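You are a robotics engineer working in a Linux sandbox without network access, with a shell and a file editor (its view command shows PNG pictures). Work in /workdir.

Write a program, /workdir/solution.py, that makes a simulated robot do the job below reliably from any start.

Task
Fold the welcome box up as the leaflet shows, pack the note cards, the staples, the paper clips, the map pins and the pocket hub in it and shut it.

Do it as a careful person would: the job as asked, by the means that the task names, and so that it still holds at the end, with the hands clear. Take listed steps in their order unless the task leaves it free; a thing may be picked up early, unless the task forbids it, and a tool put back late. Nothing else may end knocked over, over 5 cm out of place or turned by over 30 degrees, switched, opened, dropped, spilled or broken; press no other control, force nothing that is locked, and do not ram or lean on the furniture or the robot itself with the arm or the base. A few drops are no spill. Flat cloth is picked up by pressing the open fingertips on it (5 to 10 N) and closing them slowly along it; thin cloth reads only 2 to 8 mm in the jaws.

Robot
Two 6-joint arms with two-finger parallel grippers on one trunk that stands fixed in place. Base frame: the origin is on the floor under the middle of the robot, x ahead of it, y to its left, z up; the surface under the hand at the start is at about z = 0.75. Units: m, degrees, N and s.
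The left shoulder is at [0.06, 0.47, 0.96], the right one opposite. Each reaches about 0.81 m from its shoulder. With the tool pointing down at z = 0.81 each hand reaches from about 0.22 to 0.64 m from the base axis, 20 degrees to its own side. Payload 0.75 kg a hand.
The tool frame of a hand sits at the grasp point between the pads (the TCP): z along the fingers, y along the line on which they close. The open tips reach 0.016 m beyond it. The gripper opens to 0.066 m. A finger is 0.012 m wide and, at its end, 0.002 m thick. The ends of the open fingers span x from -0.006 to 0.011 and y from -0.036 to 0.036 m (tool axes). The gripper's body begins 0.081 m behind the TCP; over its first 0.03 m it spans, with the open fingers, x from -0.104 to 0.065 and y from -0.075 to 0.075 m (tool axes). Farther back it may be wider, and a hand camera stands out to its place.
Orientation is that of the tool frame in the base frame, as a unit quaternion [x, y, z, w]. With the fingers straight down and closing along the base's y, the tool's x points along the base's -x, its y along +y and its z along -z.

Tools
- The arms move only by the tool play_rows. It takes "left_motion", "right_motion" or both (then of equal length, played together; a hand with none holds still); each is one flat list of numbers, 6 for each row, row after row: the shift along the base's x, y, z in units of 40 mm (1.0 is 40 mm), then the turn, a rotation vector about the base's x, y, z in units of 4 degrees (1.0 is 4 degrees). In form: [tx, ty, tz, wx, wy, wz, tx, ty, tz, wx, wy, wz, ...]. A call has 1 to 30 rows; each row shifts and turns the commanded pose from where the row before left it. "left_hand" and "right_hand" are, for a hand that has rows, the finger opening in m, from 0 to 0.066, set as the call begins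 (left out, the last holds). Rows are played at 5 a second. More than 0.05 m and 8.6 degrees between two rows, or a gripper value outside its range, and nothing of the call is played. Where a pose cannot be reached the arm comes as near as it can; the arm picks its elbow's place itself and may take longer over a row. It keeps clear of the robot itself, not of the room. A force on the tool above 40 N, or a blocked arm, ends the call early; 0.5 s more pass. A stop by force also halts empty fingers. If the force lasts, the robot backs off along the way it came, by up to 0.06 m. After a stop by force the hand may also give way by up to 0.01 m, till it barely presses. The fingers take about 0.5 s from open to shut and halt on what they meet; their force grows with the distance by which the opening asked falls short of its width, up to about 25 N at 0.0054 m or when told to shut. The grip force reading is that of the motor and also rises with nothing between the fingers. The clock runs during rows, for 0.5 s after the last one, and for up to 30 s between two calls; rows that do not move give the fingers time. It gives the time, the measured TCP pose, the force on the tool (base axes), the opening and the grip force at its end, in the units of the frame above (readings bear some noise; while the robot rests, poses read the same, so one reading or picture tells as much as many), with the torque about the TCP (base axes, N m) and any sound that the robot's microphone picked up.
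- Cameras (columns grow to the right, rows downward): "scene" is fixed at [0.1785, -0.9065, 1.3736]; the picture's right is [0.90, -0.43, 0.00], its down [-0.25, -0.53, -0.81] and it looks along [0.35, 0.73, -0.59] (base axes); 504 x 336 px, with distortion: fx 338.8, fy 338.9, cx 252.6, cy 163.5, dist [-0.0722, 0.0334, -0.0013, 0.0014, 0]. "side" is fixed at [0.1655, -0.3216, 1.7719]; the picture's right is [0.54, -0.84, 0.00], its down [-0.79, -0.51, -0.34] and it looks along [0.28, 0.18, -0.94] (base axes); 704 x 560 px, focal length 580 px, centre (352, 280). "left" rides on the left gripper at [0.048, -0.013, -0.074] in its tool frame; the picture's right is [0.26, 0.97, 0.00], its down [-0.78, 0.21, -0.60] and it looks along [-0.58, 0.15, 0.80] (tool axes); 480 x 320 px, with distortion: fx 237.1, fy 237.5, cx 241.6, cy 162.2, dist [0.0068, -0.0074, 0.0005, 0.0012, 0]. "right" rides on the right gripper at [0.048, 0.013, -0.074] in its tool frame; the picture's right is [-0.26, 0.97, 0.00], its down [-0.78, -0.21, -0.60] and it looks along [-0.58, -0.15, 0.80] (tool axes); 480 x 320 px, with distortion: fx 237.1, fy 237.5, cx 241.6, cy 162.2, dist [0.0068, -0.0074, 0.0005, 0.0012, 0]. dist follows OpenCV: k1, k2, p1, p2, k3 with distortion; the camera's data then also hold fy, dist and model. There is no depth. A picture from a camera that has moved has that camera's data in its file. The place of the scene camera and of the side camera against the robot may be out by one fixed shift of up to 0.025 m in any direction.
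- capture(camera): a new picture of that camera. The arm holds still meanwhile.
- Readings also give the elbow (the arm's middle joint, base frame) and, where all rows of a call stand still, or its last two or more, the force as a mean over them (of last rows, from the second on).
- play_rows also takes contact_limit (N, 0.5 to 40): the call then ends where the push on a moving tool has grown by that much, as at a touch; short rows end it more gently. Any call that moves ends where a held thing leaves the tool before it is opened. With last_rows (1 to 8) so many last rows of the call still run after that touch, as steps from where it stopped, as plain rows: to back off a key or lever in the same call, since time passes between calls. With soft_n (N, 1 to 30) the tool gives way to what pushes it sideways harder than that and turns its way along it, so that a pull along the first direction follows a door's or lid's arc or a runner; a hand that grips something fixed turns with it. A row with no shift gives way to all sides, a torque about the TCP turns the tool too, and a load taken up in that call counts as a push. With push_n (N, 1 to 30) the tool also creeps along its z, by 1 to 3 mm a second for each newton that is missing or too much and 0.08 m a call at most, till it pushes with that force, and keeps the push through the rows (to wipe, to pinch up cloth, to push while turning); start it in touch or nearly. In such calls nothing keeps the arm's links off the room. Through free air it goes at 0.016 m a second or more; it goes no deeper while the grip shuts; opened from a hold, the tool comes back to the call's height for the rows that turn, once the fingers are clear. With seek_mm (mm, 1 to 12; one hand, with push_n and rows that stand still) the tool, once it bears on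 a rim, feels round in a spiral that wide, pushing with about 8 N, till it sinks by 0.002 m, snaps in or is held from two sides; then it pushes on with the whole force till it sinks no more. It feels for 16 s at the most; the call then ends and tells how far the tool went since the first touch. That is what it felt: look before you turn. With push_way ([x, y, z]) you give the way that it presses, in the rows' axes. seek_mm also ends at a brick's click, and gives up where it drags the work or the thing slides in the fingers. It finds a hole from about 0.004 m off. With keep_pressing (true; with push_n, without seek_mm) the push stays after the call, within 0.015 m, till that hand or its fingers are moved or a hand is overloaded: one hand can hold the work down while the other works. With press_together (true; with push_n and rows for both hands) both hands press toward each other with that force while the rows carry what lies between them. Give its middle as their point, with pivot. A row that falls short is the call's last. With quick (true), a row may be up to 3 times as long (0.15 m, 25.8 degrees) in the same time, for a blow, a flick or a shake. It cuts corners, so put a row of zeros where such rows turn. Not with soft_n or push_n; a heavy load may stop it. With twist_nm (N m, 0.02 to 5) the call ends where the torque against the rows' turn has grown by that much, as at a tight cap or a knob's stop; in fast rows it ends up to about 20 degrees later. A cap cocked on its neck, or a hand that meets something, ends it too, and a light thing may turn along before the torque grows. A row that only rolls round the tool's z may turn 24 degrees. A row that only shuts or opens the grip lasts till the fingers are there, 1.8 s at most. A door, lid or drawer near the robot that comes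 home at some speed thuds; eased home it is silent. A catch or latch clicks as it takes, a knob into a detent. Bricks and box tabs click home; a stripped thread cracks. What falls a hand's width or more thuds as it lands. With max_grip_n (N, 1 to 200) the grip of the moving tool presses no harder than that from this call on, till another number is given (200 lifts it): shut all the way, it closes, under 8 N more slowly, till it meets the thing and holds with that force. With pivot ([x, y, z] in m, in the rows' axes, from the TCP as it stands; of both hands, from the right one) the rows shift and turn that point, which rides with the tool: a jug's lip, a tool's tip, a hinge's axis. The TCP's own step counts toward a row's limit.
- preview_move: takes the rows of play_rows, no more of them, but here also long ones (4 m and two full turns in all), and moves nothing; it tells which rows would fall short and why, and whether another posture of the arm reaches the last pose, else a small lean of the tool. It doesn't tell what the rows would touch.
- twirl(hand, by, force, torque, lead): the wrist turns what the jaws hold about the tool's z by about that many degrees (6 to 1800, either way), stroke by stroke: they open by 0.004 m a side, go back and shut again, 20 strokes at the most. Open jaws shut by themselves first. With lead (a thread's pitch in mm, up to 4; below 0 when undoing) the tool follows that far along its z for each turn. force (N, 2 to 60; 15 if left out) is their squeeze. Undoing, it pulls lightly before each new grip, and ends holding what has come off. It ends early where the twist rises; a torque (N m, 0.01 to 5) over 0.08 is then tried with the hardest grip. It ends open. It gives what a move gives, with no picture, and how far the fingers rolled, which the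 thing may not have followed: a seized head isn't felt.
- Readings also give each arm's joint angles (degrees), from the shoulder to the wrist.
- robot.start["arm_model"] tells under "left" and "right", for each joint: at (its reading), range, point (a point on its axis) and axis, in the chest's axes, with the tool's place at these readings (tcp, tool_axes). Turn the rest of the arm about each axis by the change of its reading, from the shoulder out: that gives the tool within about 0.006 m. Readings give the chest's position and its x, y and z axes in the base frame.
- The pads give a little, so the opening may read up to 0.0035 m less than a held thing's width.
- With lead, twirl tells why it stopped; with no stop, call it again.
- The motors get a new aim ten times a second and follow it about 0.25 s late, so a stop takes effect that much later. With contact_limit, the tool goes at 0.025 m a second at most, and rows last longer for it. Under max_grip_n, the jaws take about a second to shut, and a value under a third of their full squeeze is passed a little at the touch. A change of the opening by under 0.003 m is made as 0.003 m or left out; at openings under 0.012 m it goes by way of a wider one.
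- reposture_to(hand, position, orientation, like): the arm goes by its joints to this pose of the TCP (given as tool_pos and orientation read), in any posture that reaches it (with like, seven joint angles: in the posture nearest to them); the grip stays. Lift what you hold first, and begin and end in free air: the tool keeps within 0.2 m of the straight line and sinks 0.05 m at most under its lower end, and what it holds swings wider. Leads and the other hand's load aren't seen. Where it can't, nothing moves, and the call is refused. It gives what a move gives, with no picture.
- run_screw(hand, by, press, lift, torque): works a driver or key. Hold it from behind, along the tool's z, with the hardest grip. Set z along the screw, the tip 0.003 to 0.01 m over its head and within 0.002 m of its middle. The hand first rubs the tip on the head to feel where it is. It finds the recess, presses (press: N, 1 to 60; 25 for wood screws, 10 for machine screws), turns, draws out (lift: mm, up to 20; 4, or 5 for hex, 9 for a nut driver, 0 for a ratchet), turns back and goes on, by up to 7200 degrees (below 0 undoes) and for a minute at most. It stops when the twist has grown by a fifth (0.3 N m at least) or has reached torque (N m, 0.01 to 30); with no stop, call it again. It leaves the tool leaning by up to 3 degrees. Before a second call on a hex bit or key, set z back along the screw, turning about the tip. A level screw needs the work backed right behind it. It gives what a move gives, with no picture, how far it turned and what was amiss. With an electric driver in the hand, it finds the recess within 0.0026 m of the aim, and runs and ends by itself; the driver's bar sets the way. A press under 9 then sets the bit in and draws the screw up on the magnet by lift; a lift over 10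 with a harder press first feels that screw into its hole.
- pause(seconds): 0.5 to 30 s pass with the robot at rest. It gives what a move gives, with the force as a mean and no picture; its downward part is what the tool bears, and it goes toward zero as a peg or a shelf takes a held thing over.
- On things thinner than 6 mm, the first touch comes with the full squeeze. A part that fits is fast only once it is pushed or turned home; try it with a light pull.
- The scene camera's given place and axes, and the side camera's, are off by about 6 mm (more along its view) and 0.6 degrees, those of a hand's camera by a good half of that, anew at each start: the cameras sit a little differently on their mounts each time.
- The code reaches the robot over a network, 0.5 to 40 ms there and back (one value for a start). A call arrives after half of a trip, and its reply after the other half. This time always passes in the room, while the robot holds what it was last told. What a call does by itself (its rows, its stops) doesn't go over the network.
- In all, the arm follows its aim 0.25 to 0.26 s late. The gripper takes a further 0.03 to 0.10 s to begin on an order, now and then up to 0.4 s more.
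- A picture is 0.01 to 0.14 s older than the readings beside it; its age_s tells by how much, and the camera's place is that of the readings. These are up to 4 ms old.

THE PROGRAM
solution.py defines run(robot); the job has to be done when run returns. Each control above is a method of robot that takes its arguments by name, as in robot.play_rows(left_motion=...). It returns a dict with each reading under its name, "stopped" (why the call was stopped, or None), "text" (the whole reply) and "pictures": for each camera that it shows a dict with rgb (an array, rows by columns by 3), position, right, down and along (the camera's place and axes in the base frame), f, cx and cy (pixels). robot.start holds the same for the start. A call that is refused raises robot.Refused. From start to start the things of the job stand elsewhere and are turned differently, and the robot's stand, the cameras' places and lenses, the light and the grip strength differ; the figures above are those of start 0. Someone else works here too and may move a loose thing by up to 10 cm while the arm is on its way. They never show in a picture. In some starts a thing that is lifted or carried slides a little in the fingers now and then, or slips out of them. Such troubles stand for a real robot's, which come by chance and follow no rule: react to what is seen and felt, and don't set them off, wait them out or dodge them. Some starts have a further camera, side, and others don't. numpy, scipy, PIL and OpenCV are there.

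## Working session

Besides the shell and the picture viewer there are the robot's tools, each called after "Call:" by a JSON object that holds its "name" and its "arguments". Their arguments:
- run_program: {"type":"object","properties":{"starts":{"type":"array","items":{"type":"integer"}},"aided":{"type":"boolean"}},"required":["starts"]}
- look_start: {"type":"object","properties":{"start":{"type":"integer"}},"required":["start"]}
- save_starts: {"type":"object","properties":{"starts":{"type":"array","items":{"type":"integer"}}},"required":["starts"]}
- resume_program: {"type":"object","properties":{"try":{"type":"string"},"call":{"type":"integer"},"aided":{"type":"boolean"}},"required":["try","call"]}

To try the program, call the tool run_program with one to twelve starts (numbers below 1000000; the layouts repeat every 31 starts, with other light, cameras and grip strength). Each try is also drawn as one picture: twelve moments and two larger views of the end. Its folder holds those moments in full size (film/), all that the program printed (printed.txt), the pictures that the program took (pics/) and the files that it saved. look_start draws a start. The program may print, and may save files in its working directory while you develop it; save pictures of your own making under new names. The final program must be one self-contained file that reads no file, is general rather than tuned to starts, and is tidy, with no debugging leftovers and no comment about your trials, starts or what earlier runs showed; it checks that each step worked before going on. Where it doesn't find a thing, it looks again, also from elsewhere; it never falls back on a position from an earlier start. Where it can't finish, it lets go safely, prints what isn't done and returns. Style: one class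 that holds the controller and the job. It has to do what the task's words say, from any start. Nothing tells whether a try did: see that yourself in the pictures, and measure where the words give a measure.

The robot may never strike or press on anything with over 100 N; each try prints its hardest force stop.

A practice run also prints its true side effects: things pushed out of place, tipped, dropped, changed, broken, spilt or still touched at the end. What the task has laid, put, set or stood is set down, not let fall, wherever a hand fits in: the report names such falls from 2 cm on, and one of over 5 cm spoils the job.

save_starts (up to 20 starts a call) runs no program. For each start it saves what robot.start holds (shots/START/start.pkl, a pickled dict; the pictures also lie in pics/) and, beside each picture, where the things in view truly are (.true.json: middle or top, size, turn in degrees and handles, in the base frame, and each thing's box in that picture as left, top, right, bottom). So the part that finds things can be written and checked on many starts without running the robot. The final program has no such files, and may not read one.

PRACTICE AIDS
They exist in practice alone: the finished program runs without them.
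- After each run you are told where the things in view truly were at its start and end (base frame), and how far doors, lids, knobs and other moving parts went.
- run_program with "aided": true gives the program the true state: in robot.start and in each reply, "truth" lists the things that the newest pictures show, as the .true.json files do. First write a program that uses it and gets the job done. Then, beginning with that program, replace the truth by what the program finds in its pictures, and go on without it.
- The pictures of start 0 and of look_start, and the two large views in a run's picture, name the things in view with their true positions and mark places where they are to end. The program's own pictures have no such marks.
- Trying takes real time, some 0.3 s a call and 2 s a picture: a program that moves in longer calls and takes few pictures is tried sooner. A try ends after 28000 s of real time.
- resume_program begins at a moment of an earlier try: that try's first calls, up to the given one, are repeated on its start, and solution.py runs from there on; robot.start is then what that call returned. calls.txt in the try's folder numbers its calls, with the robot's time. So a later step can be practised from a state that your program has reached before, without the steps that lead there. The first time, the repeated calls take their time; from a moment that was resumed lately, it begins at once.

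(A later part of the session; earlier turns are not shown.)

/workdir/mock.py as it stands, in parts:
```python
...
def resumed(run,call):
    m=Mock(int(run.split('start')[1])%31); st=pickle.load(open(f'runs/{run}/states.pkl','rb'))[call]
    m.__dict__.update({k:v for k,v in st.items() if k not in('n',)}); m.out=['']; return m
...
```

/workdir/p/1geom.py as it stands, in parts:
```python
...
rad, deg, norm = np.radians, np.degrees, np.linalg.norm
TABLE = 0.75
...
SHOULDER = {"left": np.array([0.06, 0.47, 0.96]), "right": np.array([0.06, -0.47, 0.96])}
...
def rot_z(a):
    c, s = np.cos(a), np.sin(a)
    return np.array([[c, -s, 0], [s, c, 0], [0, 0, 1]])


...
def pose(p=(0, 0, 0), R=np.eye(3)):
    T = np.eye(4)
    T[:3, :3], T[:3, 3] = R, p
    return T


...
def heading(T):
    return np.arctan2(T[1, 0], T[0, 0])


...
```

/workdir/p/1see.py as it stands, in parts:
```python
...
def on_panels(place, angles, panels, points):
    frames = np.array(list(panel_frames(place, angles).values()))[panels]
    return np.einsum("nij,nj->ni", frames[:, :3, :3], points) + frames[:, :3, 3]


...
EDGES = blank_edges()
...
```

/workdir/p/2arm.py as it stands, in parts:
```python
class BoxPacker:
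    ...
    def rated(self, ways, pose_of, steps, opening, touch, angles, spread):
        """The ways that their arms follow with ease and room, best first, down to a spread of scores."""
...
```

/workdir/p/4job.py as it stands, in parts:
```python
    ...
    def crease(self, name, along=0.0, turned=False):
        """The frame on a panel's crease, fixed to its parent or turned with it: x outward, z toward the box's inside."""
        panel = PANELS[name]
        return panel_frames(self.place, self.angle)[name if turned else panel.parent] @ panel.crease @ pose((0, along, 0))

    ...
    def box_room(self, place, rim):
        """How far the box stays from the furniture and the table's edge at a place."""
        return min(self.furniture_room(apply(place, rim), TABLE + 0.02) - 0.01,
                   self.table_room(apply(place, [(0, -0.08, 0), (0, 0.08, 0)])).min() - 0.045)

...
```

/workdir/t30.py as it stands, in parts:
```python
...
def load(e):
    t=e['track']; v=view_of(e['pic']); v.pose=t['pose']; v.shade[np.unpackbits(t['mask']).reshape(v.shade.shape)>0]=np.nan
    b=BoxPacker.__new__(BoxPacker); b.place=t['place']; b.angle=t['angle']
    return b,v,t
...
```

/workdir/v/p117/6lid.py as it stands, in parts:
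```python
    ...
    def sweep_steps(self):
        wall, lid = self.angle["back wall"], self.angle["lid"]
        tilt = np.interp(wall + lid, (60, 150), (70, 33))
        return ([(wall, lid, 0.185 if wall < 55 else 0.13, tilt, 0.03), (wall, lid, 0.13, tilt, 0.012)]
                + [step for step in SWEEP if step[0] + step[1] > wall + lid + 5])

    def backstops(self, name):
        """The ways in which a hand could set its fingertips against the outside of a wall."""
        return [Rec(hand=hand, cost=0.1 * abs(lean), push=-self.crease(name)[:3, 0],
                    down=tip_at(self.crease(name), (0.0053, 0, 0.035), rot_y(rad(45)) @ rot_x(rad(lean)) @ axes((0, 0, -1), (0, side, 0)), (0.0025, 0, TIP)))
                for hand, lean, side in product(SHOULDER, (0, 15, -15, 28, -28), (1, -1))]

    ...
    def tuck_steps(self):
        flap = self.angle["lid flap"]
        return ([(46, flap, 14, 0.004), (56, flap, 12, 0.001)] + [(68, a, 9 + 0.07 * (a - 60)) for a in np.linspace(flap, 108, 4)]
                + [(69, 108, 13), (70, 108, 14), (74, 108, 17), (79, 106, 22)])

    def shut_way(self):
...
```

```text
truly, at the start (base frame, m): welcome box middle [0.455, -0.127, 0.751], turned 150.0 degrees; note cards middle [0.58, 0.339, 0.763], turned 10.0 degrees; welcome box inside top [0.454, -0.129, 0.753], turned 150.0 degrees; staples middle [0.563, 0.251, 0.762], turned 95.0 degrees; paper clips middle [0.628, 0.26, 0.764], turned 100.0 degrees; map pins middle [0.57, 0.154, 0.764], turned 93.0 degrees; pocket hub middle [0.637, 0.164, 0.762], turned 99.0 degrees; welcome box right side middle [0.346, -0.064, 0.751], turned to 0.0 degrees (shut 90.0, open 0.0); welcome box right back ear middle [0.294, -0.156, 0.751], turned to 0.0 degrees (shut 90.0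, open 0.0); welcome box back wall middle [0.402, -0.219, 0.751], turned to -0.0 degrees (shut 90.0, open 0.0); welcome box right front ear middle [0.4, 0.029, 0.751], turned to -0.0 degrees (shut 90.0, open 0.0); welcome box right lid wing middle [0.251, -0.251, 0.751], turned to 0.0 degrees (shut 90.0, open 0.0); welcome box front wall middle [0.508, -0.036, 0.751], turned to -0.0 degrees (shut 90.0, open 0.0); welcome box lid middle [0.352, -0.306, 0.751], turned to 0.0 degrees (shut 90.0, open 0.0); welcome box wall top middle [0.522, -0.012, 0.751], turned to -0.0 degrees (shut 90.0, open 0.0); welcome box inner wall middle [0.535, 0.011, 0.751], turned to -0.0 degrees (shut 90.0, open 0.0)
truly, at the end (base frame, m): welcome box middle [0.415, 0.001, 0.751], turned 179.0 degrees; note cards middle [0.408, -0.004, 0.762], turned -91.0 degrees; staples middle [0.357, 0.027, 0.761], turned 88.0 degrees; paper clips middle [0.473, 0.026, 0.763], turned 93.0 degrees; map pins middle [0.359, -0.037, 0.763], turned 92.0 degrees; pocket hub middle [0.468, -0.038, 0.761], turned 89.0 degrees; goods tray middle [0.592, 0.242, 0.754], turned 7.0 degrees; welcome box wall top middle [0.416, 0.08, 0.799], turned to 93.5 degrees (shut 90.0, open 0.0); welcome box front wall middle [0.416, 0.083, 0.776], turned to 89.4 degrees (shut 90.0, open 0.0); welcome box lid flap middle [0.415, 0.072, 0.786], turned to 88.7 degrees (shut 90.0, open 0.0); welcome box inner wall middle [0.416, 0.076, 0.776], turned to 85.6 degrees (shut 90.0, open 0.0); welcome box back wall middle [0.414, -0.081, 0.776], turned to 87.2 degrees (shut 90.0, open 0.0); welcome box left front ear middle [0.487, 0.079, 0.775], turned to 89.6 degrees (shut 90.0, open 0.0); welcome box left back ear middle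 [0.488, -0.078, 0.775], turned to 89.5 degrees (shut 90.0, open 0.0)
truly, parts that move: welcome box right side turns from 90 (shut) to 0 (open) degrees: 0 at the start, 0 to 150.4 on the way, 91.6 at the end; welcome box right back ear turns from 90 (shut) to 0 (open) degrees: 0 at the start, -36.3 to 153.1 on the way, 90.1 at the end; welcome box back wall turns from 90 (shut) to 0 (open) degrees: -0 at the start, -1.1 to 90.6 on the way, 87.2 at the end; welcome box right front ear turns from 90 (shut) to 0 (open) degrees: -0 at the start, -35.8 to 147.5 on the way, 89.6 at the end; welcome box right lid wing turns from 90 (shut) to 0 (open) degrees: 0 at the start, 0 to 159.4 on the way, 89.9 at the end; welcome box front wall turns from 90 (shut) to 0 (open) degrees: -0 at the start, -2.7 to 90.6 on the way, 89.4 at the end; welcome box lid turns from 90 (shut) to 0 (open) degrees: 0 at the start, -1.4 to 90.8 on the way, 90.5 at the end; welcome box wall top turns from 90 (shut) to 0 (open) degrees: -0 at the start, -0.2 to 98.4 on the way, 93.5 at the end

start 137: the program ran to its end; ended at 1956 s after 960 calls; force stops 0; side effects: none; picture: runs/119_start137/film.png
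truly, at the start (base frame, m): welcome box middle [0.406, -0.247, 0.751], turned -177.0 degrees; note cards middle [0.486, 0.177, 0.763], turned 30.0 degrees; welcome box inside top [0.407, -0.249, 0.753], turned -177.0 degrees; staples middle [0.5, 0.088, 0.762], turned 115.0 degrees; paper clips middle [0.558, 0.12, 0.764], turned 120.0 degrees; map pins middle [0.54, 0.0, 0.764], turned 113.0 degrees; pocket hub middle [0.6, 0.032, 0.762], turned 119.0 degrees; welcome box back wall middle [0.412, -0.353, 0.751], turned to -0.0 degrees (shut 90.0, open 0.0); welcome box front wall middle [0.401, -0.141, 0.751], turned to -0.0 degrees (shut 90.0, open 0.0); welcome box right side middle [0.281, -0.254, 0.751], turned to 0.0 degrees (shut 90.0, open 0.0); welcome box left side middle [0.532, -0.24, 0.751], turned to 0.0 degrees (shut 90.0, open 0.0); welcome box wall top middle [0.399, -0.114, 0.751], turned to -0.0 degrees (shut 90.0, open 0.0); welcome box right back ear middle [0.287, -0.359, 0.751], turned to 0.0 degrees (shut 90.0, open 0.0); welcome box right front ear middle [0.275, -0.147, 0.751], turned to -0.0 degrees (shut 90.0, open 0.0); welcome box inner wall middle [0.398, -0.087, 0.751], turned to -0.0 degrees (shut 90.0, open 0.0); welcome box left back ear middle [0.537, -0.345, 0.751], turned to 0.0 degrees (shut 90.0, open 0.0)
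truly, at the end (base frame, m): welcome box middle [0.335, -0.043, 0.751], turned 177.0 degrees; note cards middle [0.33, -0.053, 0.762], turned 87.0 degrees; welcome box inside top [0.335, -0.045, 0.753], turned 177.0 degrees; staples middle [0.281, -0.017, 0.761], turned 86.0 degrees; paper clips middle [0.394, -0.021, 0.763], turned 93.0 degrees; map pins middle [0.279, -0.079, 0.763], turned 89.0 degrees; pocket hub middle [0.391, -0.083, 0.761], turned 89.0 degrees; welcome box back wall middle [0.331, -0.126, 0.776], turned to 87.5 degrees (shut 90.0, open 0.0); welcome box left back ear middle [0.405, -0.124, 0.775], turned to 90.6 degrees (shut 90.0, open 0.0); welcome box right back ear middle [0.257, -0.117, 0.775], turned to 90.8 degrees (shut 90.0, open 0.0); box leaflet middle [0.702, -0.433, 0.883], turned -105.0 degrees; welcome box lid middle [0.334, -0.05, 0.799], turned to 92.6 degrees (shut 90.0, open 0.0); welcome box wall top middle [0.338, 0.035, 0.799], turned to 90.6 degrees (shut 90.0, open 0.0); welcome box front wall middle [0.338, 0.039, 0.776], turned to 89.4 degrees (shut 90.0, open 0.0); welcome box left lid wing middle [0.432, -0.052, 0.781], turned to 89.2 degrees (shut 90.0, open 0.0); welcome box right front ear middle [0.267, 0.039, 0.775], turned to 89.6 degrees (shut 90.0, open 0.0)
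truly, parts that move: welcome box back wall turns from 90 (shut) to 0 (open) degrees: -0 at the start, -0.9 to 90.6 on the way, 87.5 at the end; welcome box front wall turns from 90 (shut) to 0 (open) degrees: -0 at the start, -2.7 to 90.9 on the way, 89.4 at the end; welcome box right side turns from 90 (shut) to 0 (open) degrees: 0 at the start, 0 to 154.2 on the way, 91.5 at the end; welcome box left side turns from 90 (shut) to 0 (open) degrees: 0 at the start, 0 to 152.1 on the way, 91 at the end; welcome box wall top turns from 90 (shut) to 0 (open) degrees: -0 at the start, -0.1 to 99 on the way, 90.6 at the end; welcome box right back ear turns from 90 (shut) to 0 (open) degrees: 0 at the start, -57.3 to 154.3 on the way, 90.8 at the end; welcome box right front ear turns from 90 (shut) to 0 (open) degrees: -0 at the start, -57.4 to 148.5 on the way, 89.6 at the end; welcome box inner wall turns from 90 (shut) to 0 (open) degrees: -0 at the start, -0.8 to 108.9 on the way, 88.6 at the end

start 138: the program ran to its end; ended at 1853 s after 908 calls; force stops 0; side effects: none; picture: runs/119_start138/film.png
truly, at the start (base frame, m): welcome box middle [0.388, -0.194, 0.751], turned 155.0 degrees; note cards middle [0.56, 0.324, 0.763], turned 20.0 degrees; welcome box inside top [0.388, -0.196, 0.753], turned 155.0 degrees; staples middle [0.558, 0.233, 0.762], turned 105.0 degrees; paper clips middle [0.621, 0.254, 0.764], turned 110.0 degrees; map pins middle [0.583, 0.139, 0.764], turned 103.0 degrees; pocket hub middle [0.647, 0.161, 0.762], turned 109.0 degrees; welcome box right front ear middle [0.319, -0.044, 0.751], turned to -0.0 degrees (shut 90.0, open 0.0); welcome box right side middle [0.274, -0.142, 0.751], turned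 to 0.0 degrees (shut 90.0, open 0.0); goods tray middle [0.589, 0.23, 0.754], turned 17.0 degrees; welcome box front wall middle [0.433, -0.098, 0.751], turned to -0.0 degrees (shut 90.0, open 0.0); welcome box wall top middle [0.444, -0.073, 0.751], turned to -0.0 degrees (shut 90.0, open 0.0); welcome box right back ear middle [0.23, -0.237, 0.751], turned to 0.0 degrees (shut 90.0, open 0.0); welcome box inner wall middle [0.455, -0.049, 0.751], turned to -0.0 degrees (shut 90.0, open 0.0); welcome box back wall middle [0.344, -0.29, 0.751], turned to -0.0 degrees (shut 90.0, open 0.0); welcome box left front ear middle [0.547, -0.149, 0.751], turned to -0.0 degrees (shut 90.0, open 0.0)
truly, at the end (base frame, m): welcome box middle [0.427, 0.035, 0.751], turned -179.0 degrees; note cards middle [0.426, 0.026, 0.762], turned -90.0 degrees; welcome box inside top [0.427, 0.033, 0.753], turned -179.0 degrees; staples middle [0.371, 0.061, 0.761], turned 91.0 degrees; paper clips middle [0.481, 0.063, 0.763], turned 90.0 degrees; map pins middle [0.372, -0.004, 0.763], turned 91.0 degrees; pocket hub middle [0.483, -0.004, 0.761], turned 90.0 degrees; welcome box wall top middle [0.426, 0.113, 0.799], turned to 92.8 degrees (shut 90.0, open 0.0); welcome box right front ear middle [0.354, 0.113, 0.775], turned to 89.6 degrees (shut 90.0, open 0.0); welcome box front wall middle [0.426, 0.117, 0.776], turned to 89.4 degrees (shut 90.0, open 0.0); welcome box inner wall middle [0.426, 0.11, 0.776], turned to 86.4 degrees (shut 90.0, open 0.0); welcome box lid flap middle [0.426, 0.105, 0.779], turned to 86.8 degrees (shut 90.0, open 0.0); goods tray middle [0.59, 0.231, 0.754], turned 18.0 degrees; welcome box left front ear middle [0.498, 0.114, 0.775], turned to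 89.6 degrees (shut 90.0, open 0.0); box leaflet middle [0.704, -0.294, 0.883], turned -91.0 degrees; welcome box right back ear middle [0.354, -0.044, 0.775], turned to 90.7 degrees (shut 90.0, open 0.0)
truly, parts that move: welcome box right front ear turns from 90 (shut) to 0 (open) degrees: -0 at the start, -36.6 to 146.2 on the way, 89.6 at the end; welcome box right side turns from 90 (shut) to 0 (open) degrees: 0 at the start, 0 to 150.4 on the way, 91.2 at the end; welcome box front wall turns from 90 (shut) to 0 (open) degrees: -0 at the start, -4.2 to 91 on the way, 89.4 at the end; welcome box wall top turns from 90 (shut) to 0 (open) degrees: -0 at the start, -0.2 to 98.9 on the way, 92.8 at the end; welcome box right back ear turns from 90 (shut) to 0 (open) degrees: 0 at the start, -37.1 to 154.8 on the way, 90.7 at the end; welcome box inner wall turns from 90 (shut) to 0 (open) degrees: -0 at the start, -0.6 to 109.6 on the way, 86.4 at the end; welcome box back wall turns from 90 (shut) to 0 (open) degrees: -0 at the start, -0.7 to 90.6 on the way, 87.5 at the end; welcome box left front ear turns from 90 (shut) to 0 (open) degrees: -0 at the start, -66 to 148.2 on the way, 89.6 at the end
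```

```bash
cd /workdir; ./oo 119 | cut -c1-520; sed -n '/MARK turning/,$p' runs/119_start128/out.txt | cut -c1-130 | head -40;  grep -n "shift to\|MARK" runs/119_start132/out.txt | cut -c1-60; sed -n '/MARK packing the pocket/,$p' runs/119_start132/out.txt | cut -c1-150 | head -24
```

```text
== 119_start125 ls:16,38,65,91 rs:0,4,30,56,79,87 lbe:93 rbe:91 lfe:86 rfe:86 wt:14 [clicks 2] llw:19,60,95 rlw:15,32,65,94 lf:2,2,14,41,58 [lid 92 0.97 0.32] [END @ 0.306 -0.062 182 rs=92 rbe=90 bw=88 ls=91 l=93 llw=94 lbe=91 rlw=94 clicks 2] [real 2094 cpu 135 sim 2016.4 calls 1011] unsure 5
== 119_start127 rs:26,57,78,88 ls:0,26,50,71,92 lbe:92 rbe:93 lfe:86 rfe:85 wt:9 (435 wt+7 iw-9) wt:23 (459 iw-11) (469 iw-11) [clicks 2] llw:18,45,71,94 rlw:14,51,74,93 lf:8,40,54 [lid 91 0.99 0.3] [END @ 0.396 -0.023 188 bw=87 fw=89 lbe=90 wt=90 rbe=91 iw=89 lf=88 rlw=94 clicks 2] [real 2022 cpu 118 sim 1993.0 calls 990] unsure 1
== 119_start128 ls:19,52,70,86,89 rs:0,26,54,78,90 lbe:93 rbe:91 lfe:86 rfe:86 (430 wt+8 iw-9) wt:21 (454 wt+8 iw-11) [clicks 2] [505  front wall sprang open again seat_front/check_front] (507 wt-12 iw+12) (567 wt-11 iw+11) [clicks 0] [576  tabs don't go into their slots seat_front] (581 wt-12 iw+12) (630 wt-12 iw+12) [clicks 0] [639  tabs don't go into their slots seat_front] (644 wt-12 iw+12) (693 wt-12 iw+12) [clicks 0] [702  tabs don't go into their slots seat_front] [705 NOT DONE the tabs don't go into their s
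== 119_start129 ls:27,50,70,82,88 rs:24,54,76,90 lbe:93 rbe:92 lfe:85 rfe:85 wt:14 [clicks 2] llw:21,58,95 rlw:41,69,91 lf:20,60 [lid 92 0.98 0.31] [END @ 0.323 -0.052 178 wt=92 bw=88 rbe=91 ls=92 l=93 llw=95 lbe=91 clicks 2] [real 1911 cpu 110 sim 1869.0 calls 908] unsure 2
== 119_start131 ls:0,27,51,72,92 rs:25,62,80,90 lbe:93 rbe:91 lfe:87 rfe:87 wt:14,20 [clicks 2] llw:20,57,96 rlw:41,70,91 lf:41,53 [lid 92 0.99 0.31] [END @ 0.343 -0.06 174 rbe=91 bw=87 rlw=92 l=92 llw=96 lbe=91 ls=92 clicks 2] [real 2004 cpu 118 sim 1930.2 calls 930] unsure 1
== 119_start132 rs:7,32,59,79 [173 STOP row 3 (right hand): 41 N] rs:89 ls:0,0,21,45,66,89 lbe:93 rbe:91 lfe:86 rfe:85 wt:10,31 [clicks 2] llw:22,52,75,94 rlw:18,57,96 lf:2,2,2,24,41,55 [1115  left arm can't follow its path shut/tuck_flap/move] [1154  left arm can't follow its path shut/tuck_flap/move] [lid 52 0.34 0.4] [1203  lid sprang open again shut] [1213  box can't be made out look/look/sight] [1213 NOT DONE the box can't be made out persist/look/look/sight] [END @ 0.309 -0.009 357 rfe=90 fw=89 wt=89 bw=33 rl
== 119_start133 ls:22,46,69 (179 ls+7 6.6,2.0mm) ls:89 (188 ls+6) rs:0,3 (254 ls+7) (254 ls+7) rs:29 (276 ls+7) rs:56 (297 ls+7) rs:74 (319 rs-6 ls+7) rs:87 (321 rs-6 ls+7 5.0,-1.1mm) (339 rs-6 ls+7) lbe:93 (341 rs-6 ls+7) (353 rs-6 ls+7) rbe:91 (375 ls+7) (385 ls+7) (385 ls+7) (404 ls+6) lfe:86 (406 rfe+6 ls+6) (416 rfe+6 ls+7) (435 ls+7) rfe:87 wt:15 (488 ls+7) (498 ls+6) [clicks 2] llw:13,54,95 rlw:40,70,93 lf:2,7,39,59 [lid 92 0.99 0.31] [END @ 0.322 -0.07 184 rs=92 ls=90 bw=87 rbe=90 l=92 rlw=93 llw=95 lbe=89 
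== 119_start134 ls:1,27,47,70,92 rs:6,32,61,78,92 lbe:93 rbe:93 lfe:86 rfe:86 wt:13,22 [clicks 2] (545 iw+6) (554 iw+6) (578 iw+6) llw:26 (588 iw+6) (615 iw+6) llw:43 (625 iw+6) llw:72,95 (679 iw+6) rlw:29,66,95 (764 iw+6) lf:1 (790 iw+6) lf:37 (814 iw+6) lf:52 (836 iw+6) (869 iw+6) (884 iw+6) (900 iw+6) (916 iw+6) (928 iw+6) (943 iw+6) [lid 93 0.99 0.31] [END @ 0.329 -0.032 180 wt=95 iw=84 fw=89 bw=88 l=93 rbe=91 lbe=90 clicks 2] [real 2075 cpu 123 sim 2008.0 calls 989] unsure 1
== 119_start135 ls:6,28,58,77,89 rs:24,49,70,92 lbe:93 rbe:93 lfe:86 rfe:85 wt:13,20 [500  front wall sprang open again seat_front/lock_front/check_front] [clicks 2] llw:0,8,47,72,91 rlw:30,51,74,94 lf:36,56 [937  note cards can't be found pack/pack/seek] [957  note cards didn't come to lie in the box pack/pack] [lid 92 0.99 0.3] [END @ 0.365 -0.008 174 lf=87 bw=88 lbe=90 rbe=91 lfe=90 fw=89 wt=90 iw=89 rfe=90 clicks 2] [real 2199 cpu 136 sim 2117.7 calls 1036] unsure 0
== 119_start136 rs:25,52,79,88 ls:0,6,31,62,78,88 lbe:92 rbe:90 lfe:86 rfe:85 wt:4,14,22 [clicks 2] llw:10,33,66,96 rlw:22,46,73,91 lf:14,63 [lid 90 0.99 0.29] [END @ 0.415 0.001 179 bw=87 fw=89 wt=94 iw=86 lf=89 lbe=90 lfe=90 clicks 2] [real 2079 cpu 133 sim 2024.3 calls 995] unsure 1
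== 119_start137 rs:2,19,57,80,90 ls:19,39,66,90 lbe:93 rbe:92 lfe:86 rfe:87 wt:16 [clicks 2] llw:20 (546 llw-8) llw:36,70,90 rlw:3,17,49,74,95 lf:38,62 [lid 91 1.0 0.31] [END @ 0.335 -0.043 177 bw=88 fw=89 wt=91 rbe=91 rfe=90 lbe=91 l=93 llw=89 clicks 2] [real 2037 cpu 127 sim 1956.2 calls 960] unsure 0
== 119_start138 ls:27,54,77,91 rs:25,48,68,89 lbe:92 rbe:93 lfe:86 rfe:90,91,91,84 wt:14 [clicks 2] llw:35,64,93 rlw:42,70,90 lf:39,58 [lid 92 1.0 0.29] [END @ 0.427 0.035 181 rfe=90 fw=89 wt=93 rbe=91 iw=86 lfe=90 lf=87 clicks 2] [real 1977 cpu 121 sim 1852.8 calls 908] unsure 0
MARK turning the ears in 394 t 840.9
shift to [0.355 0.074] 155
404 look l  51 0.79 err 1.0 0.6 -0.1 @ 0.351 0.078 155 
420 gave
428 face l  49 0.86 err 1.3 -0.4 -0.0 iw-9 @ 0.351 0.066 156  wt=14 iw=9
430 look r  48 0.82 err 0.9 1.2 0.3 wt+8 iw-9 @ 0.351 0.066 156 
wall top hold 53 set 21.4 score -4
454 look l  48 0.80 err 1.6 0.1 0.1 wt+8 iw-11 @ 0.351 0.068 156  fw=48 wt=16 iw=11
lock left 1 -20 0 -5
471 gave
474 gave
487 NOTE heard : click, click
494 look r  47 0.79 err 0.7 0.5 0.1 rfe-3 @ 0.353 0.065 156  rfe=90 fw=90 wt=79 iw=100
494 alt 44 0.69
clicks 2
505 look l  59 0.74 err 0.6 0.4 -0.2 rfe-3 lfe-4 @ 0.353 0.065 156  wt=90 iw=89 lfe=90
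505 alt 56 0.78
505 TROUBLE the front wall sprang open again seat_front/check_front
507 alt 50 0.66
507 alt 56 0.79
507 look l  58 0.77 err 0.5 0.4 -0.2 wt-12 iw+12 rfe-3 lfe-4 @ 0.353 0.065 156 
lock left 1 -20 0 -5
567 look r  47 0.78 err 0.8 0.5 0.1 wt-11 iw+11 rfe-3 @ 0.353 0.065 157 
567 alt 46 0.7
clicks 0
576 TROUBLE the tabs don't go into their slots seat_front
581 alt 49 0.63
581 alt 55 0.77
581 look l  59 0.75 err 0.5 0.3 -0.1 wt-12 iw+12 rfe-3 lfe-4 @ 0.353 0.066 157 
lock left 1 -20 0 -5
630 look r  47 0.78 err 0.8 0.3 0.3 wt-12 iw+12 rfe-3 @ 0.352 0.065 157 
630 alt 44 0.68
clicks 0
639 TROUBLE the tabs don't go into their slots seat_front
644 alt 50 0.65
644 alt 54 0.77
644 look l  59 0.76 err 0.7 -0.0 -0.0 wt-12 iw+12 rfe-3 lfe-4 @ 0.352 0.065 157 
lock left 1 -20 0 -5
693 look r  51 0.81 err 1.0 0.5 0.3 wt-12 iw+12 rfe-3 @ 0.354 0.067 157 
693 alt 48 0.72
5:MARK surveyed 47 t 154.7
6:MARK finding the blank 47 t 154.7
7:shift to [ 0.491 -0.319] 155
16:shift to [ 0.487 -0.323] 151
44:MARK raising the sides 323 t 635.3
49:shift to [ 0.449 -0.285] 170
54:shift to [ 0.419 -0.285] 179
59:shift to [ 0.418 -0.406] 9
63:MARK turning the ears in 443 t 934.8
70:shift to [ 0.392 -0.271] 168
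72:shift to [ 0.347 -0.272] 183
76:shift to [ 0.363 -0.181] 159
88:MARK locking the front wall 605 t 1299.2
89:shift to [ 0.454 -0.215] 126
97:shift to [ 0.48  -0.208] 131
103:shift to [ 0.52  -0.206] 138
131:shift to [ 0.344 -0.172] 186
136:shift to [ 0.332 -0.177] 184
139:MARK raising the back wall 984 t 2029.3
146:MARK packing the map pins 1000 t 2061.1
152:MARK packing the staples 1017 t 2096.7
160:MARK packing the paper clips 1045 t 2170.8
167:MARK packing the note cards 1062 t 2207.6
173:MARK packing the pocket hub 1078 t 2240.7
174:shift to [ 0.398 -0.269] 207
176:shift to [ 0.349 -0.205] 333
186:shift to [ 0.39  -0.171] 352
MARK packing the pocket hub 1078 t 2240.7
shift to [ 0.398 -0.269] 207
1087 look r  29 0.71 err 0.7 0.8 -0.1 wt-3 iw+4 rs-3 rfe-4 ls-3 lfe-4 @ 0.396 -0.267 205 
shift to [ 0.349 -0.205] 333
1098 look r  58 0.81 err 1.7 2.9 -0.2 wt-3 iw+4 rs-3 ls-3 lfe-4 @ 0.349 -0.21 332  bw=34
shut left -18
1115 TROUBLE the left arm can't follow its path shut/tuck_flap/move
1123 look r UNSURE 25 0.64 err -1.4 -3.3 0.1 bw+5 l-8 lf+17 rs-3 ls-3 @ 0.348 -0.202 336  bw=62 l=47
1123 look r UNSURE 19 0.31 err -34.1 -78.0 -0.1 bw-19 l-11 lf-39 rs-3 ls-3 @ 0.348 -0.202 336 
1126 look r UNSURE 30 0.54 err -0.9 -4.4 -0.4 wt-3 lf-3 rs-3 @ 0.348 -0.202 336  bw=50 l=39
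1126 look r UNSURE 31 0.56 err -0.8 -4.1 -0.4 wt-3 lf-3 rs-3 @ 0.348 -0.202 336 
1128 look r UNSURE 37 0.66 err -0.2 -1.7 -0.2 wt-3 iw+4 l+4 lf+3 rs-3 @ 0.348 -0.202 336 
1130 look r  46 0.69 err -0.5 -0.2 -0.2 wt-3 bw-3 l+3 rs-3 @ 0.348 -0.202 336 
shift to [ 0.39  -0.171] 352
1140 look r  34 0.71 err 0.8 0.2 -0.1 wt-3 iw+4 l+3 ls-3 lfe-4 @ 0.391 -0.173 351 
shut left -8
1154 TROUBLE the left arm can't follow its path shut/tuck_flap/move
1162 look r  35 0.80 err 1.5 0.6 0.0 wt-3 bw+3 l-3 lf+3 ls-3 @ 0.383 -0.17 353  bw=62 l=47
shut left -8
lid 52 0.34 0.4
1203 TROUBLE the lid sprang open again shut
1205 look r UNSURE 5 0.17 err 46.8 -178.3 -1.6 bw+53 l-16 lf+21 @ 0.309 -0.009 357  wt=89 bw=33 l=77 lf=58 ls=89
1205 look r UNSURE 5 0.19 err 41.8 -240.2 -0.5 bw+54 lf+29 @ 0.309 -0.009 357 
1207 face r UNSURE 18 0.27 err 54.8 -186.3 -0.4 bw+6 l-24 @ 0.309 -0.009 357 
```

```bash
cd /workdir; cat t32.py; python3 t32.py 119_start132 1163 1198 | cut -c1-170; cat mock.py m1.py mm
```

```text
"""calls a..b of a run: tool tip in box frame, force"""
import pickle,sys
from lib import *
r='runs/'+sys.argv[1]; a,b=map(int,sys.argv[2:4])
C=pickle.load(open(r+'/calls.pkl','rb')); S=pickle.load(open(r+'/states.pkl','rb')); st=S[max([k for k in S if k<=a] or [min(S)])]; P=st['place']
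print('place',P[:2,3].round(3),round(deg(heading(P))))
prev=None
for c in C:
    if a<=c['n']<=b:
        o=[c['n'],'/'.join(w[0] for w in c['where'][-2:])]
        for h in SHOULDER:
            if prev is None or norm(prev[h]['aim']-c[h]['aim'])+norm(prev[h]['ff']-c[h]['ff'])+abs(prev[h]['op']-c[h]['op'])>1e-3 or c['stop']:
                T=inverse(P)@forward(h,c[h]['q']); o+=[h[0],*(apply(T,(0,0,TIP))*1000).round().astype(int),'t',round(deg(np.arccos(-T[2,2]))),'F',*(P[:3,:3].T@c[h]['F']).round().astype(int),'op',round(c[h]['op']*1000),round(c[h]['g']),'|']
        print(*o,(c['stop'] or '')[11:18])
    prev=c
place [ 0.382 -0.169] -7
1163 park/travel r -22 -259 209 t 10 F 3 1 1 op 66 0 | 
1164 sweep_lid/travel r -2 -108 78 t 45 F -1 0 2 op 20 0 | 
1165 sweep_lid/travel r 0 -111 34 t 45 F -2 0 2 op 20 0 | 
1166 shut/sweep_lid r 2 -89 35 t 45 F -2 -3 2 op 20 0 | 
1167 sweep_lid/travel l -1 88 196 t 51 F -4 4 0 op 20 0 | 
1168 sweep_lid/travel 
1169 sweep_lid/travel l 0 92 185 t 51 F 0 -1 6 op 20 0 | 
1170 shut/sweep_lid l 0 75 174 t 50 F -3 4 5 op 20 0 | 
1171 shut/sweep_lid l 42 75 161 t 59 F -3 -2 26 op 19 0 | 
1172 shut/sweep_lid l 25 63 106 t 55 F -3 6 14 op 20 0 | 
1173 shut/sweep_lid l 20 52 103 t 54 F 1 5 12 op 19 0 | 
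1174 shut/sweep_lid l 18 43 102 t 54 F 0 7 16 op 19 0 | 
1175 shut/sweep_lid l 18 43 102 t 54 F 5 -2 14 op 19 0 | 
1176 shut/tuck_flap r 1 -33 161 t 15 F -3 -2 -1 op 40 0 | 
1177 shut/tuck_flap r 2 -59 96 t 9 F 1 0 2 op 40 0 | 
1178 shut/tuck_flap l 5 75 99 t 50 F -13 12 34 op 21 4 | 
1179 shut/tuck_flap l 13 67 99 t 50 F -12 14 32 op 21 4 | 
1180 shut/tuck_flap l 12 67 98 t 50 F -9 10 30 op 20 2 | 
1181 shut/tuck_flap r 3 -56 91 t 10 F 0 1 1 op 40 0 | 
1182 shut/tuck_flap 
1183 shut/tuck_flap r 2 -51 88 t 11 F 0 0 1 op 40 0 | 
1184 shut/tuck_flap 
1185 shut/tuck_flap r 1 -44 86 t 12 F -3 -2 1 op 40 0 | 
1186 shut/tuck_flap 
1187 shut/tuck_flap r 2 -43 84 t 13 F 1 1 1 op 40 0 | 
1188 shut/tuck_flap 
1189 shut/tuck_flap r 2 -44 82 t 14 F 1 1 2 op 40 0 | 
1190 shut/tuck_flap 
1191 shut/tuck_flap r 2 -45 73 t 17 F -1 1 1 op 40 0 | 
1192 shut/tuck_flap 
1193 shut/tuck_flap r 1 -48 61 t 22 F 0 0 1 op 40 0 | 
1194 shut/tuck_flap l 12 61 96 t 50 F -1 -3 25 op 19 0 | 
1195 shut/tuck_flap r 1 -59 50 t 10 F -2 -2 0 op 40 0 | 
1196 shut/tuck_flap r -1 -62 48 t 1 F -2 -2 1 op 40 0 | 
1197 shut/tuck_flap 
1198 tuck_flap/let_go r 2 -59 133 t 1 F 0 0 -3 op 40 0 | 
from lib import *
import traceback
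EDGE={}
class Mock(BoxPacker):
    def __init__(s,n):
        st=pickle.load(open(f'shots/{n}/start.pkl','rb')); super().__init__(Rec(start=st,Refused=KeyError)); s.out=[]; s.rows=0; s.tr=things(n)
        s.place=truebox(s.tr); V=[]
        try: s.tray,s.near_limit,s.far_limit=pickle.load(open(f'v/map{n}.pkl','rb'))
        except OSError:
            for c in ('scene','side'):
                v=view_of(st['pictures'][c]); v.pose=s.place@inverse(search_box(v,[s.place],s.angle,0.06,0.004)[0])@v.pose; V.append(v)
            s.map_table(V)
            c=np.array([s.tr[k]['centre'] for k in ('note cards','map pins','pocket hub') if k in s.tr])
            if norm(s.tray[:2,3]-(c[0]+c[1:].mean(0))[:2]/2)>0.05:
                d=c[1:].mean(0)-c[0]; s.tray=pose((*(c[0]+c[1:].mean(0))[:2]/2,TABLE),rot_z(np.arctan2(d[1],d[0])+np.pi/2)); print('tray fixed',n)
            pickle.dump((s.tray,s.near_limit,s.far_limit),open(f'v/map{n}.pkl','wb'))
        for h in SHOULDER: s.park(h)
    def p(s,*a): pass
    def note(s,*a): pass
    def mark(s,*a): pass
    def play(s,hand,path,opening=None,force=None,**o):
        a=s.arm[hand]; a.q=path[-1]; s.rows+=len(path)+2.5
        if opening is not None: a.opening=opening
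        if force is not None: a.force=np.array(force,float)
    def reposture(s,h,q): s.arm[h].q=q; s.out.append('REPOST')
    def joints(s,h): return s.arm[h].q
    def tool(s,h): return s.aim(h)
    def opening(s,h): return s.arm[h].opening
    def true_up(s,h): pass
    def catch_up(s,h): pass
    def press(s,h,n): s.stay(h,4,force=(0,0,-n))
    def wait(s,t): s.rows+=5*t
    def snap(s,h): return Rec(q=s.arm[h].q,pose=s.aim(h)@SIGHT)
    def track(s,v,e,names,reach,earlier=None):
        s.clicks=2
        if earlier and len(sys.argv)==2: c=apply(inverse(s.crease(names[0])),v.pose[:3,3]); print(names[0],round(e[names[0]]),round(deg(np.arctan2(c[2],c[0]-.045))),round(c[1]*100),round(bearing(s,e,names[0],v.pose[:3,3])[2],2),end=" | ")
        return Rec(sure=True,place=s.place,angles=e,hits=1,share=1)
    def shift_box(s,g): s.out.append(f'>({g[0,3]*100:.0f},{g[1,3]*100:.0f},{deg(heading(g))%360:.0f})'); super().shift_box(g)
    def arrange(s,*a):
        w=super().arrange(*a); t=f'{w.hand[0]}{-w.score:.0f}'
        if t!=s.out[-1]: s.out.append(t)
        return w
def dry(n):
    m=Mock(n); t=time.time(); m.out.append(f'{n}:({m.place[0,3]*100:.0f},{m.place[1,3]*100:.0f},{deg(heading(m.place))%360:.0f})')
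    try: job(m)
    except Trouble as e: m.out.append('FAIL '+str(e)[:40]+' in '+'/'.join(f.name for f in traceback.extract_tb(e.__traceback__)[2:5]))
    return ' '.join(m.out)+f' T{m.rows/5:.0f} cpu{time.time()-t:.0f}'
def main(j):
    global job; job=j
    from multiprocessing import Pool
    cv2.setNumThreads(1)
    for r in Pool(2).imap(dry,[int(a) for a in sys.argv[1:]] or range(31)): print(r,flush=True)
def why(s,hand,poses,opening,others=(),touch=np.inf):
    path=joint_path(hand,in_rows(poses[0],poses,0.2,40))
    if path is None: return print('nopath',[None if joints_for(hand,T) is None else deg(joints_for(hand,T)).round().astype(int).tolist() for T in (poses[0],poses[len(poses)//2],poses[-1])])
    f,b=(np.vstack(p) for p in zip(*[arm_points(hand,q,opening) for q in path])); w=np.vstack([f,b]); l=np.vstack([f[f[:,2]>touch],b]); x,y,z=w.T
    g=dict(stand=np.maximum(x-.198,z-.865).min(),far=(np.interp(y,*s.far_limit)-x+.7*(z-TABLE)).min(),tray=(outside(apply(inverse(s.tray),w),-TRAY-(0,0,1),TRAY+(0,0,.018))-.004).min(),table=l[:,2].min()-TABLE-.002,edge=np.maximum(s.table_room(f)-.005,3*(f[:,2]-TABLE-.006)).min())
    for n,F in panel_frames(s.place,s.angle).items(): g[n]=outside(apply(inverse(F),l),*PANELS[n].extent).min()-.005
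    if len(others): g['other']=cKDTree(others).query(w)[0].min()-.04
    q=deg(path); print({k:round(v*1000) for k,v in g.items() if v<.008},'jr',round(min(map(joint_room,path))),'q5',q[:,4].min().round(),'q3',q[:,2].min().round(),'swing',np.abs(np.diff(q,axis=0)).sum().round()); return path
def resumed(run,call):
    m=Mock(int(run.split('start')[1])%31); st=pickle.load(open(f'runs/{run}/states.pkl','rb'))[call]
    m.__dict__.update({k:v for k,v in st.items() if k not in('n',)}); m.out=['']; return m
def _spot(s,view,name,near,reach):
    t=s.tr[name]; return s.goods.setdefault(name,near if reach==0.007 else s.resting(pose(t['centre'],rot_z(rad(t['yaw'])))))
def _carry(s,name,way):
    s.opening=lambda h:np.abs(way.grip[:2,1])@GOODS[name].size[:2]; s.out.append(name[-4:]+'%d/%d'%tuple(abs(deg(way.grip[:2,2])).round())); BoxPacker.carry(s,name,way); del s.opening
Mock.spot=_spot; Mock.carry=_carry
from mock import *
import copy
Mock.survey=lambda s:None
Mock.measure_lid=lambda s:[s.peer(h,apply(s.place,(0,0,0.05)),0.3,SHOULDER[h]) for h in SHOULDER] and 90
def p(s,*a):
    if a[0]=='TROUBLE': s.out.append('/'.join(f.name for f in traceback.extract_tb(a[1].__traceback__)[1:])); save(s,'F'); raise a[1]
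    if a[0]=='NOT DONE': s.out.append('FAIL '+str(a[1])[:25])
def save(s,k): pickle.dump({a:v for a,v in s.__dict__.items() if a not in('robot','reading') and not callable(v)},open(f'v/st{s.out[0].split(":")[0]}{k}.pkl','wb'))
def load(n,k):
    m=Mock(n); m.__dict__.update(pickle.load(open(f'v/st{n}{k}.pkl','rb'))); m.out=m.out[:1]; return m
def mark(s,w): k=w.split()[2][:3].upper(); s.out.append('|'+k[0]); save(s,k)
Mock.p=p; Mock.mark=mark
if __name__=='__main__': main(lambda d:d.work())
#!/usr/bin/env python3
import re
for l in open('/workdir/v/mock.txt'):
    if l[0]!='N': print(l.strip() if 'FAIL' in l else ' '.join([l.split(':')[0],f"sh{l.count('>')}",*[f"{seg[0]}>{w}" for seg in l.split('|')[1:] for w in re.findall(r' ([lr]\d\d)',seg) if int(w[1:])>12],l.split()[-1]]),end=' ; ' if 'FAIL' not in l else '\n')
```

```bash
cd /workdir && cat lib.py | head -12; cat > t40.py <<'E'
from mock import *
m=resumed('119_start132',1078); print(m.angle['back wall'],m.place[:2,3],m.tray[:2,3])
def parts(m):
    sw=lambda:[Rec(hand=hand, side=side, lean=lean, frame=m.crease("back wall"), cost=0.1 * abs(lean)) for hand, side, lean in product(SHOULDER, (1, -1), (0, 15, -15,30,-30))]
    tu=lambda:[Rec(hand=hand, side=side, lean=lean, stays=1, frame=m.crease("front wall"), cost=0.2 * abs(lean)) for hand,side, lean in product(['left'],(1, -1), (0, 15, -15))]
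    f=lambda L:' '.join(f"{w.hand[0]}{getattr(w,'lean','')}:{w.score:.0f}" for w in L[:2])
    return ' | '.join([f(m.rated(sw(),m.on_lid,m.sweep_steps(),.02,np.inf,{"back wall": np.nan, "lid": np.nan},8)),f(m.rated([h for h in m.backstops('front wall') if h.hand=='left'],m.over,[[.006],[0]],.02,.8,{"back wall": 90, "lid": 55},8)),
      f(m.rated(tu(),m.on_flap,m.tuck_steps(),.04,np.inf,{"back wall": np.nan},8)),f(m.rated([h for h in m.backstops('back wall') if h.hand=='right'],m.over,[[.006],[0]],.02,.8,{"back wall": np.nan},8))])
rim = on_panels(pose(), m.angle, EDGES.panel[::3], EDGES.middle[::3])
for x,y,a in product((.31,.36),(-.11,-.14,-.17),(165,180,195,210)):
    m.place=pose((x,y,TABLE),rot_z(rad(a))); print(x,y,a,round(m.box_room(m.place,rim),3),parts(m))
E
python3 t40.py
```

```text
import glob,pickle,json,time,sys
for f in sorted(glob.glob('/workdir/p/1*.py')): exec(open(f).read())
exec(''.join(open(f).read() for f in sorted(glob.glob('/workdir/p/[2-9]*.py'))))
np.set_printoptions(precision=4,suppress=True,linewidth=200)
FLAT={n:0.0 for n in PANELS}
def things(n):
    return {t['name'].replace('welcome box ',''):t for c in ('left','right','side','scene') for f in glob.glob(f'/workdir/shots/{n}/pics/000_{c}.true.json') for t in json.load(open(f))['things']}
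def truebox(tr,fresh=None):
    a=[(0,0)];b=[tr['welcome box']['centre'][:2]]
    for k,p in PANELS.items():
        if p.parent=='floor' and k in tr and (fresh is None or k in fresh): a.append(p.crease[:2,3]);b.append(tr[k]['pivot'][:2])
    a=np.array(a)@[1,1j];b=np.array(b)@[1,1j]
37.25508746799796 [ 0.3379 -0.1793] [0.372 0.092]
0.31 -0.11 165 -0.032 r-30:-5 r-30:-6 | l:-9 l:-11 | l-15:-4 l15:-5 | r:-2 r:-3
0.31 -0.11 180 -0.029 r0:-3 r-15:-3 | l:-9 l:-11 | l0:-4 l0:-4 | r:-0 r:-1
0.31 -0.11 195 -0.034 r0:-2 r0:-3 | l:-12 l:-12 | l0:-3 l0:-3 | r:-0 r:-1
0.31 -0.11 210 -0.034 r0:-2 r0:-3 |  | l0:-3 l0:-3 | r:-0 r:-1
0.31 -0.14 165 -0.032 r-30:-5 r-30:-6 | l:-9 l:-11 | l-15:-7 l15:-8 | r:-2 r:-3
0.31 -0.14 180 -0.017 r0:-2 r-15:-3 | l:-9 l:-11 | l-15:-8 l15:-8 | r:-0 r:-1
0.31 -0.14 195 -0.018 r0:-2 r0:-3 | l:-12 l:-12 | l0:-8 l0:-9 | r:-0 r:-1
0.31 -0.14 210 -0.029 r0:-2 r0:-3 |  | l0:-9 l0:-9 | r:-0 r:-1
0.31 -0.17 165 -0.032 r-30:-5 r-30:-6 | l:-9 l:-11 |  | r:-2 r:-3
0.31 -0.17 180 0.005 r0:-2 r-15:-3 | l:-9 l:-11 |  | r:-0 r:-1
0.31 -0.17 195 -0.013 r0:-2 r0:-3 | l:-12 l:-12 |  | r:-0 r:-1
0.31 -0.17 210 -0.022 r0:-2 r0:-3 |  |  | r:-0 r:-1
0.36 -0.11 165 -0.03 r-15:-4 r-30:-5 | l:-9 l:-11 | l-15:-6 l15:-7 | r:-2 r:-3
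0.36 -0.11 180 -0.03 r0:-2 r0:-3 | l:-9 l:-11 | l-15:-6 l15:-7 | r:-0 r:-1
0.36 -0.11 195 -0.034 r0:-2 r0:-3 | l:-12 l:-16 | l0:-7 l0:-7 | r:-0 r:-1
0.36 -0.11 210 -0.034 r15:-3 r0:-4 | l:-21 l:-24 | l0:-7 l0:-7 | r:-0 r:-1
0.36 -0.14 165 -0.017 r-15:-4 r-15:-5 | l:-9 l:-11 | l-15:-13 l15:-14 | r:-2 r:-3
0.36 -0.14 180 -0.017 r0:-2 r0:-3 | l:-9 l:-11 | l-15:-13 l15:-14 | r:-0 r:-1
0.36 -0.14 195 -0.019 r0:-2 r0:-3 | l:-12 l:-15 |  | r:-0 r:-1
0.36 -0.14 210 -0.034 r15:-3 r15:-4 | l:-14 l:-16 |  | r:-0 r:-1
0.36 -0.17 165 0.002 r-15:-4 r-15:-5 | l:-9 l:-12 |  | r:-2 r:-3
0.36 -0.17 180 0.008 r0:-2 r0:-3 | l:-9 l:-11 |  | r:-0 r:-1
0.36 -0.17 195 -0.012 r0:-2 r0:-3 | l:-12 l:-16 |  | r:-0 r:-1
0.36 -0.17 210 -0.017 r15:-3 r15:-4 | l:-15 l:-15 |  | r:-0 r:-1
```

```bash
cd /workdir && cat > t41.py <<'E'
from mock import *
for run,c in (('119_start132',1098),('119_start132',1140),('119_start132',1162),('119_start134',943)):
    m=resumed(run,c); w=m.shut_way(); print(c,m.place[:2,3],deg(heading(m.place)),{k:round(m.angle[k]) for k in('back wall','lid','lid flap')})
    for n,x in(('sweep',w),('stop',w.hold),('tuck',w.tuck),('stop2',w.tuck.hold)):
        print(' ',n,x.hand,getattr(x,'side',''),getattr(x,'lean',''),round(x.score),deg(x.path[0]).round(),deg(x.path[-1]).round())
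C=pickle.load(open('runs/119_start132/calls.pkl','rb'))
for c in C:
    if 1169<=c['n']<=1173 or c['n']==1178: print(c['n'],deg(c['left']['aim']).round(),deg(c['left']['q']-c['left']['aim']).round(1),np.round(c['left']['M'],1))
E
python3 t41.py; python3 t32.py 119_start132 1141 1160 | cut -c1-120
```

```text
1098 [ 0.3479 -0.2064] -28.132877268706157 {'back wall': 36, 'lid': 0, 'lid flap': 55}
  sweep left 1 -15 -18 [-25.  52.  73. -81.  69. -53.] [-54.  61.  47. -56.  43. -90.]
  stop right   -18 [  7.  18. 147.  90.  45.  36.] [  7.  19. 147.  91.  45.  34.]
  tuck right -1 0 -4 [ 37.  -3. 121.   8.  49.  61.] [ 33.   6. 137.  32.  20.  33.]
  stop2 left   -4 [-55.  54.  69. -67.  22. 107.] [-55.  54.  69. -68.  22. 109.]
1140 [ 0.3893 -0.1718] -8.96017028950684 {'back wall': 46, 'lid': 42, 'lid flap': 58}
  sweep left 1 -15 -8 [-43.  24.  92. -73.  34. -79.] [-54.  50.  70. -67.  22. -87.]
  stop right   -8 [ 12.  22. 132.  83.  42.  37.] [ 12.  24. 132.  85.  42.  35.]
  tuck right -1 0 -2 [ 34.  10. 105.  12.  56.  37.] [ 29.  17. 119.  32.  34.  12.]
  stop2 left   -2 [-48.  55.  62. -52.  44.  84.] [-48.  56.  62. -53.  44.  84.]
1162 [ 0.3819 -0.1686] -6.719089552646619 {'back wall': 65, 'lid': 43, 'lid flap': 58}
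  sweep left -1 0 -8 [-47.  39.  69. -52.  48.  77.] [-51.  55.  60. -59.  41.  84.]
  stop right   -8 [ 12.  23. 132.  81.  43.  37.] [ 12.  24. 132.  83.  43.  36.]
  tuck right -1 0 -1 [ 35.   9. 106.  13.  56.  35.] [ 29.  17. 119.  32.  35.  11.]
  stop2 left   -1 [-49.  52.  68. -54.  40.  85.] [-49.  53.  68. -55.  40.  86.]
943 [ 0.3296 -0.0412] 179.34979184506997 {'back wall': 39, 'lid': 0, 'lid flap': 52}
  sweep right 1 -15 -8 [-10.  26. 126.  60.  84.  31.] [ 34.  31. 111.  76.  53.  61.]
  stop left   -8 [-45.  31. 113. -88.  31. -56.] [-45.  32. 113. -89.  31. -55.]
  tuck left 1 0 -1 [-58.  32.  69.  -8.  67. -54.] [-55.  34.  89. -20.  40. -41.]
  stop2 right   0 [ 35.  25. 126.  92.  35.  43.] [ 35.  26. 126.  94.  35.  41.]
1169 [-47.  39.  69. -52.  48.  77.] [ 0.2 -0.4  0.3 -0.9  0.1  0.7] [ 0.   0.1 -0. ]
1170 [-49.  41.  65. -51.  48.  75.] [-0.  -0.2  0.4  0.  -0.3  0.1] [-0.1  0.   0. ]
1171 [-49.  50.  68. -66.  41.  93.] [ 3.  -4.6 -2.5 -0.6 -0.3 -2.5] [-0.3  0.4 -0.1]
1172 [-50.  52.  65. -63.  41.  89.] [ 2.  -1.1 -1.3 -0.  -0.1 -0.6] [-0.1  0.1 -0.1]
1173 [-51.  53.  62. -60.  41.  85.] [ 1.5 -1.1 -1.  -0.3 -0.5 -0.2] [-0.1  0.1 -0.1]
1178 [-48.  51.  71. -57.  39.  88.] [-0.8 -4.  -2.4 -0.8  1.  -2.1] [ 0.1  0.7 -0.1]
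place [ 0.389 -0.172] -9
1141 sweep_lid/travel r 1 -110 78 t 45 F 1 0 2 op 20 0 | 
1142 sweep_lid/travel r -3 -111 35 t 45 F -2 -1 1 op 20 0 | 
1143 shut/sweep_lid r 1 -87 35 t 45 F -2 -2 2 op 20 0 | 
1144 sweep_lid/travel l -2 167 220 t 58 F -4 3 0 op 20 0 | 
1145 sweep_lid/travel 
1146 shut/sweep_lid l 0 135 163 t 59 F -3 3 0 op 20 0 | 
1147 shut/sweep_lid l 50 130 87 t 55 F -3 3 2 op 20 0 | 
1148 shut/sweep_lid l 30 92 88 t 56 F -4 3 2 op 20 0 | 
1149 shut/sweep_lid l 8 63 83 t 55 F -3 3 2 op 20 0 | 
1150 shut/sweep_lid l -4 49 77 t 54 F -3 4 3 op 20 0 | 
1151 shut/sweep_lid l -4 44 74 t 53 F -2 6 3 op 20 0 | 
1152 shut/sweep_lid l -5 43 73 t 53 F -2 2 2 op 20 0 | 
1153 shut/tuck_flap r 1 -32 160 t 14 F -3 -2 -1 op 40 0 | 
1154 shut/tuck_flap r 1 -59 98 t 9 F 0 1 3 op 40 0 | 
1155 _run_code/back_off r 1 -61 96 t 9 F -1 1 2 op 52 0 | 
1156 _run_code/back_off r 0 -68 147 t 9 F 0 0 -2 op 52 0 | 
1157 back_off/let_go r 1 -68 187 t 9 F -1 0 -2 op 52 0 | 
1158 _run_code/back_off l -2 42 77 t 53 F -3 3 1 op 32 0 | 
1159 _run_code/back_off l -13 79 108 t 54 F 4 -4 -1 op 32 0 | 
1160 back_off/let_go l -13 80 147 t 54 F 0 0 -3 op 32 0 | 
```

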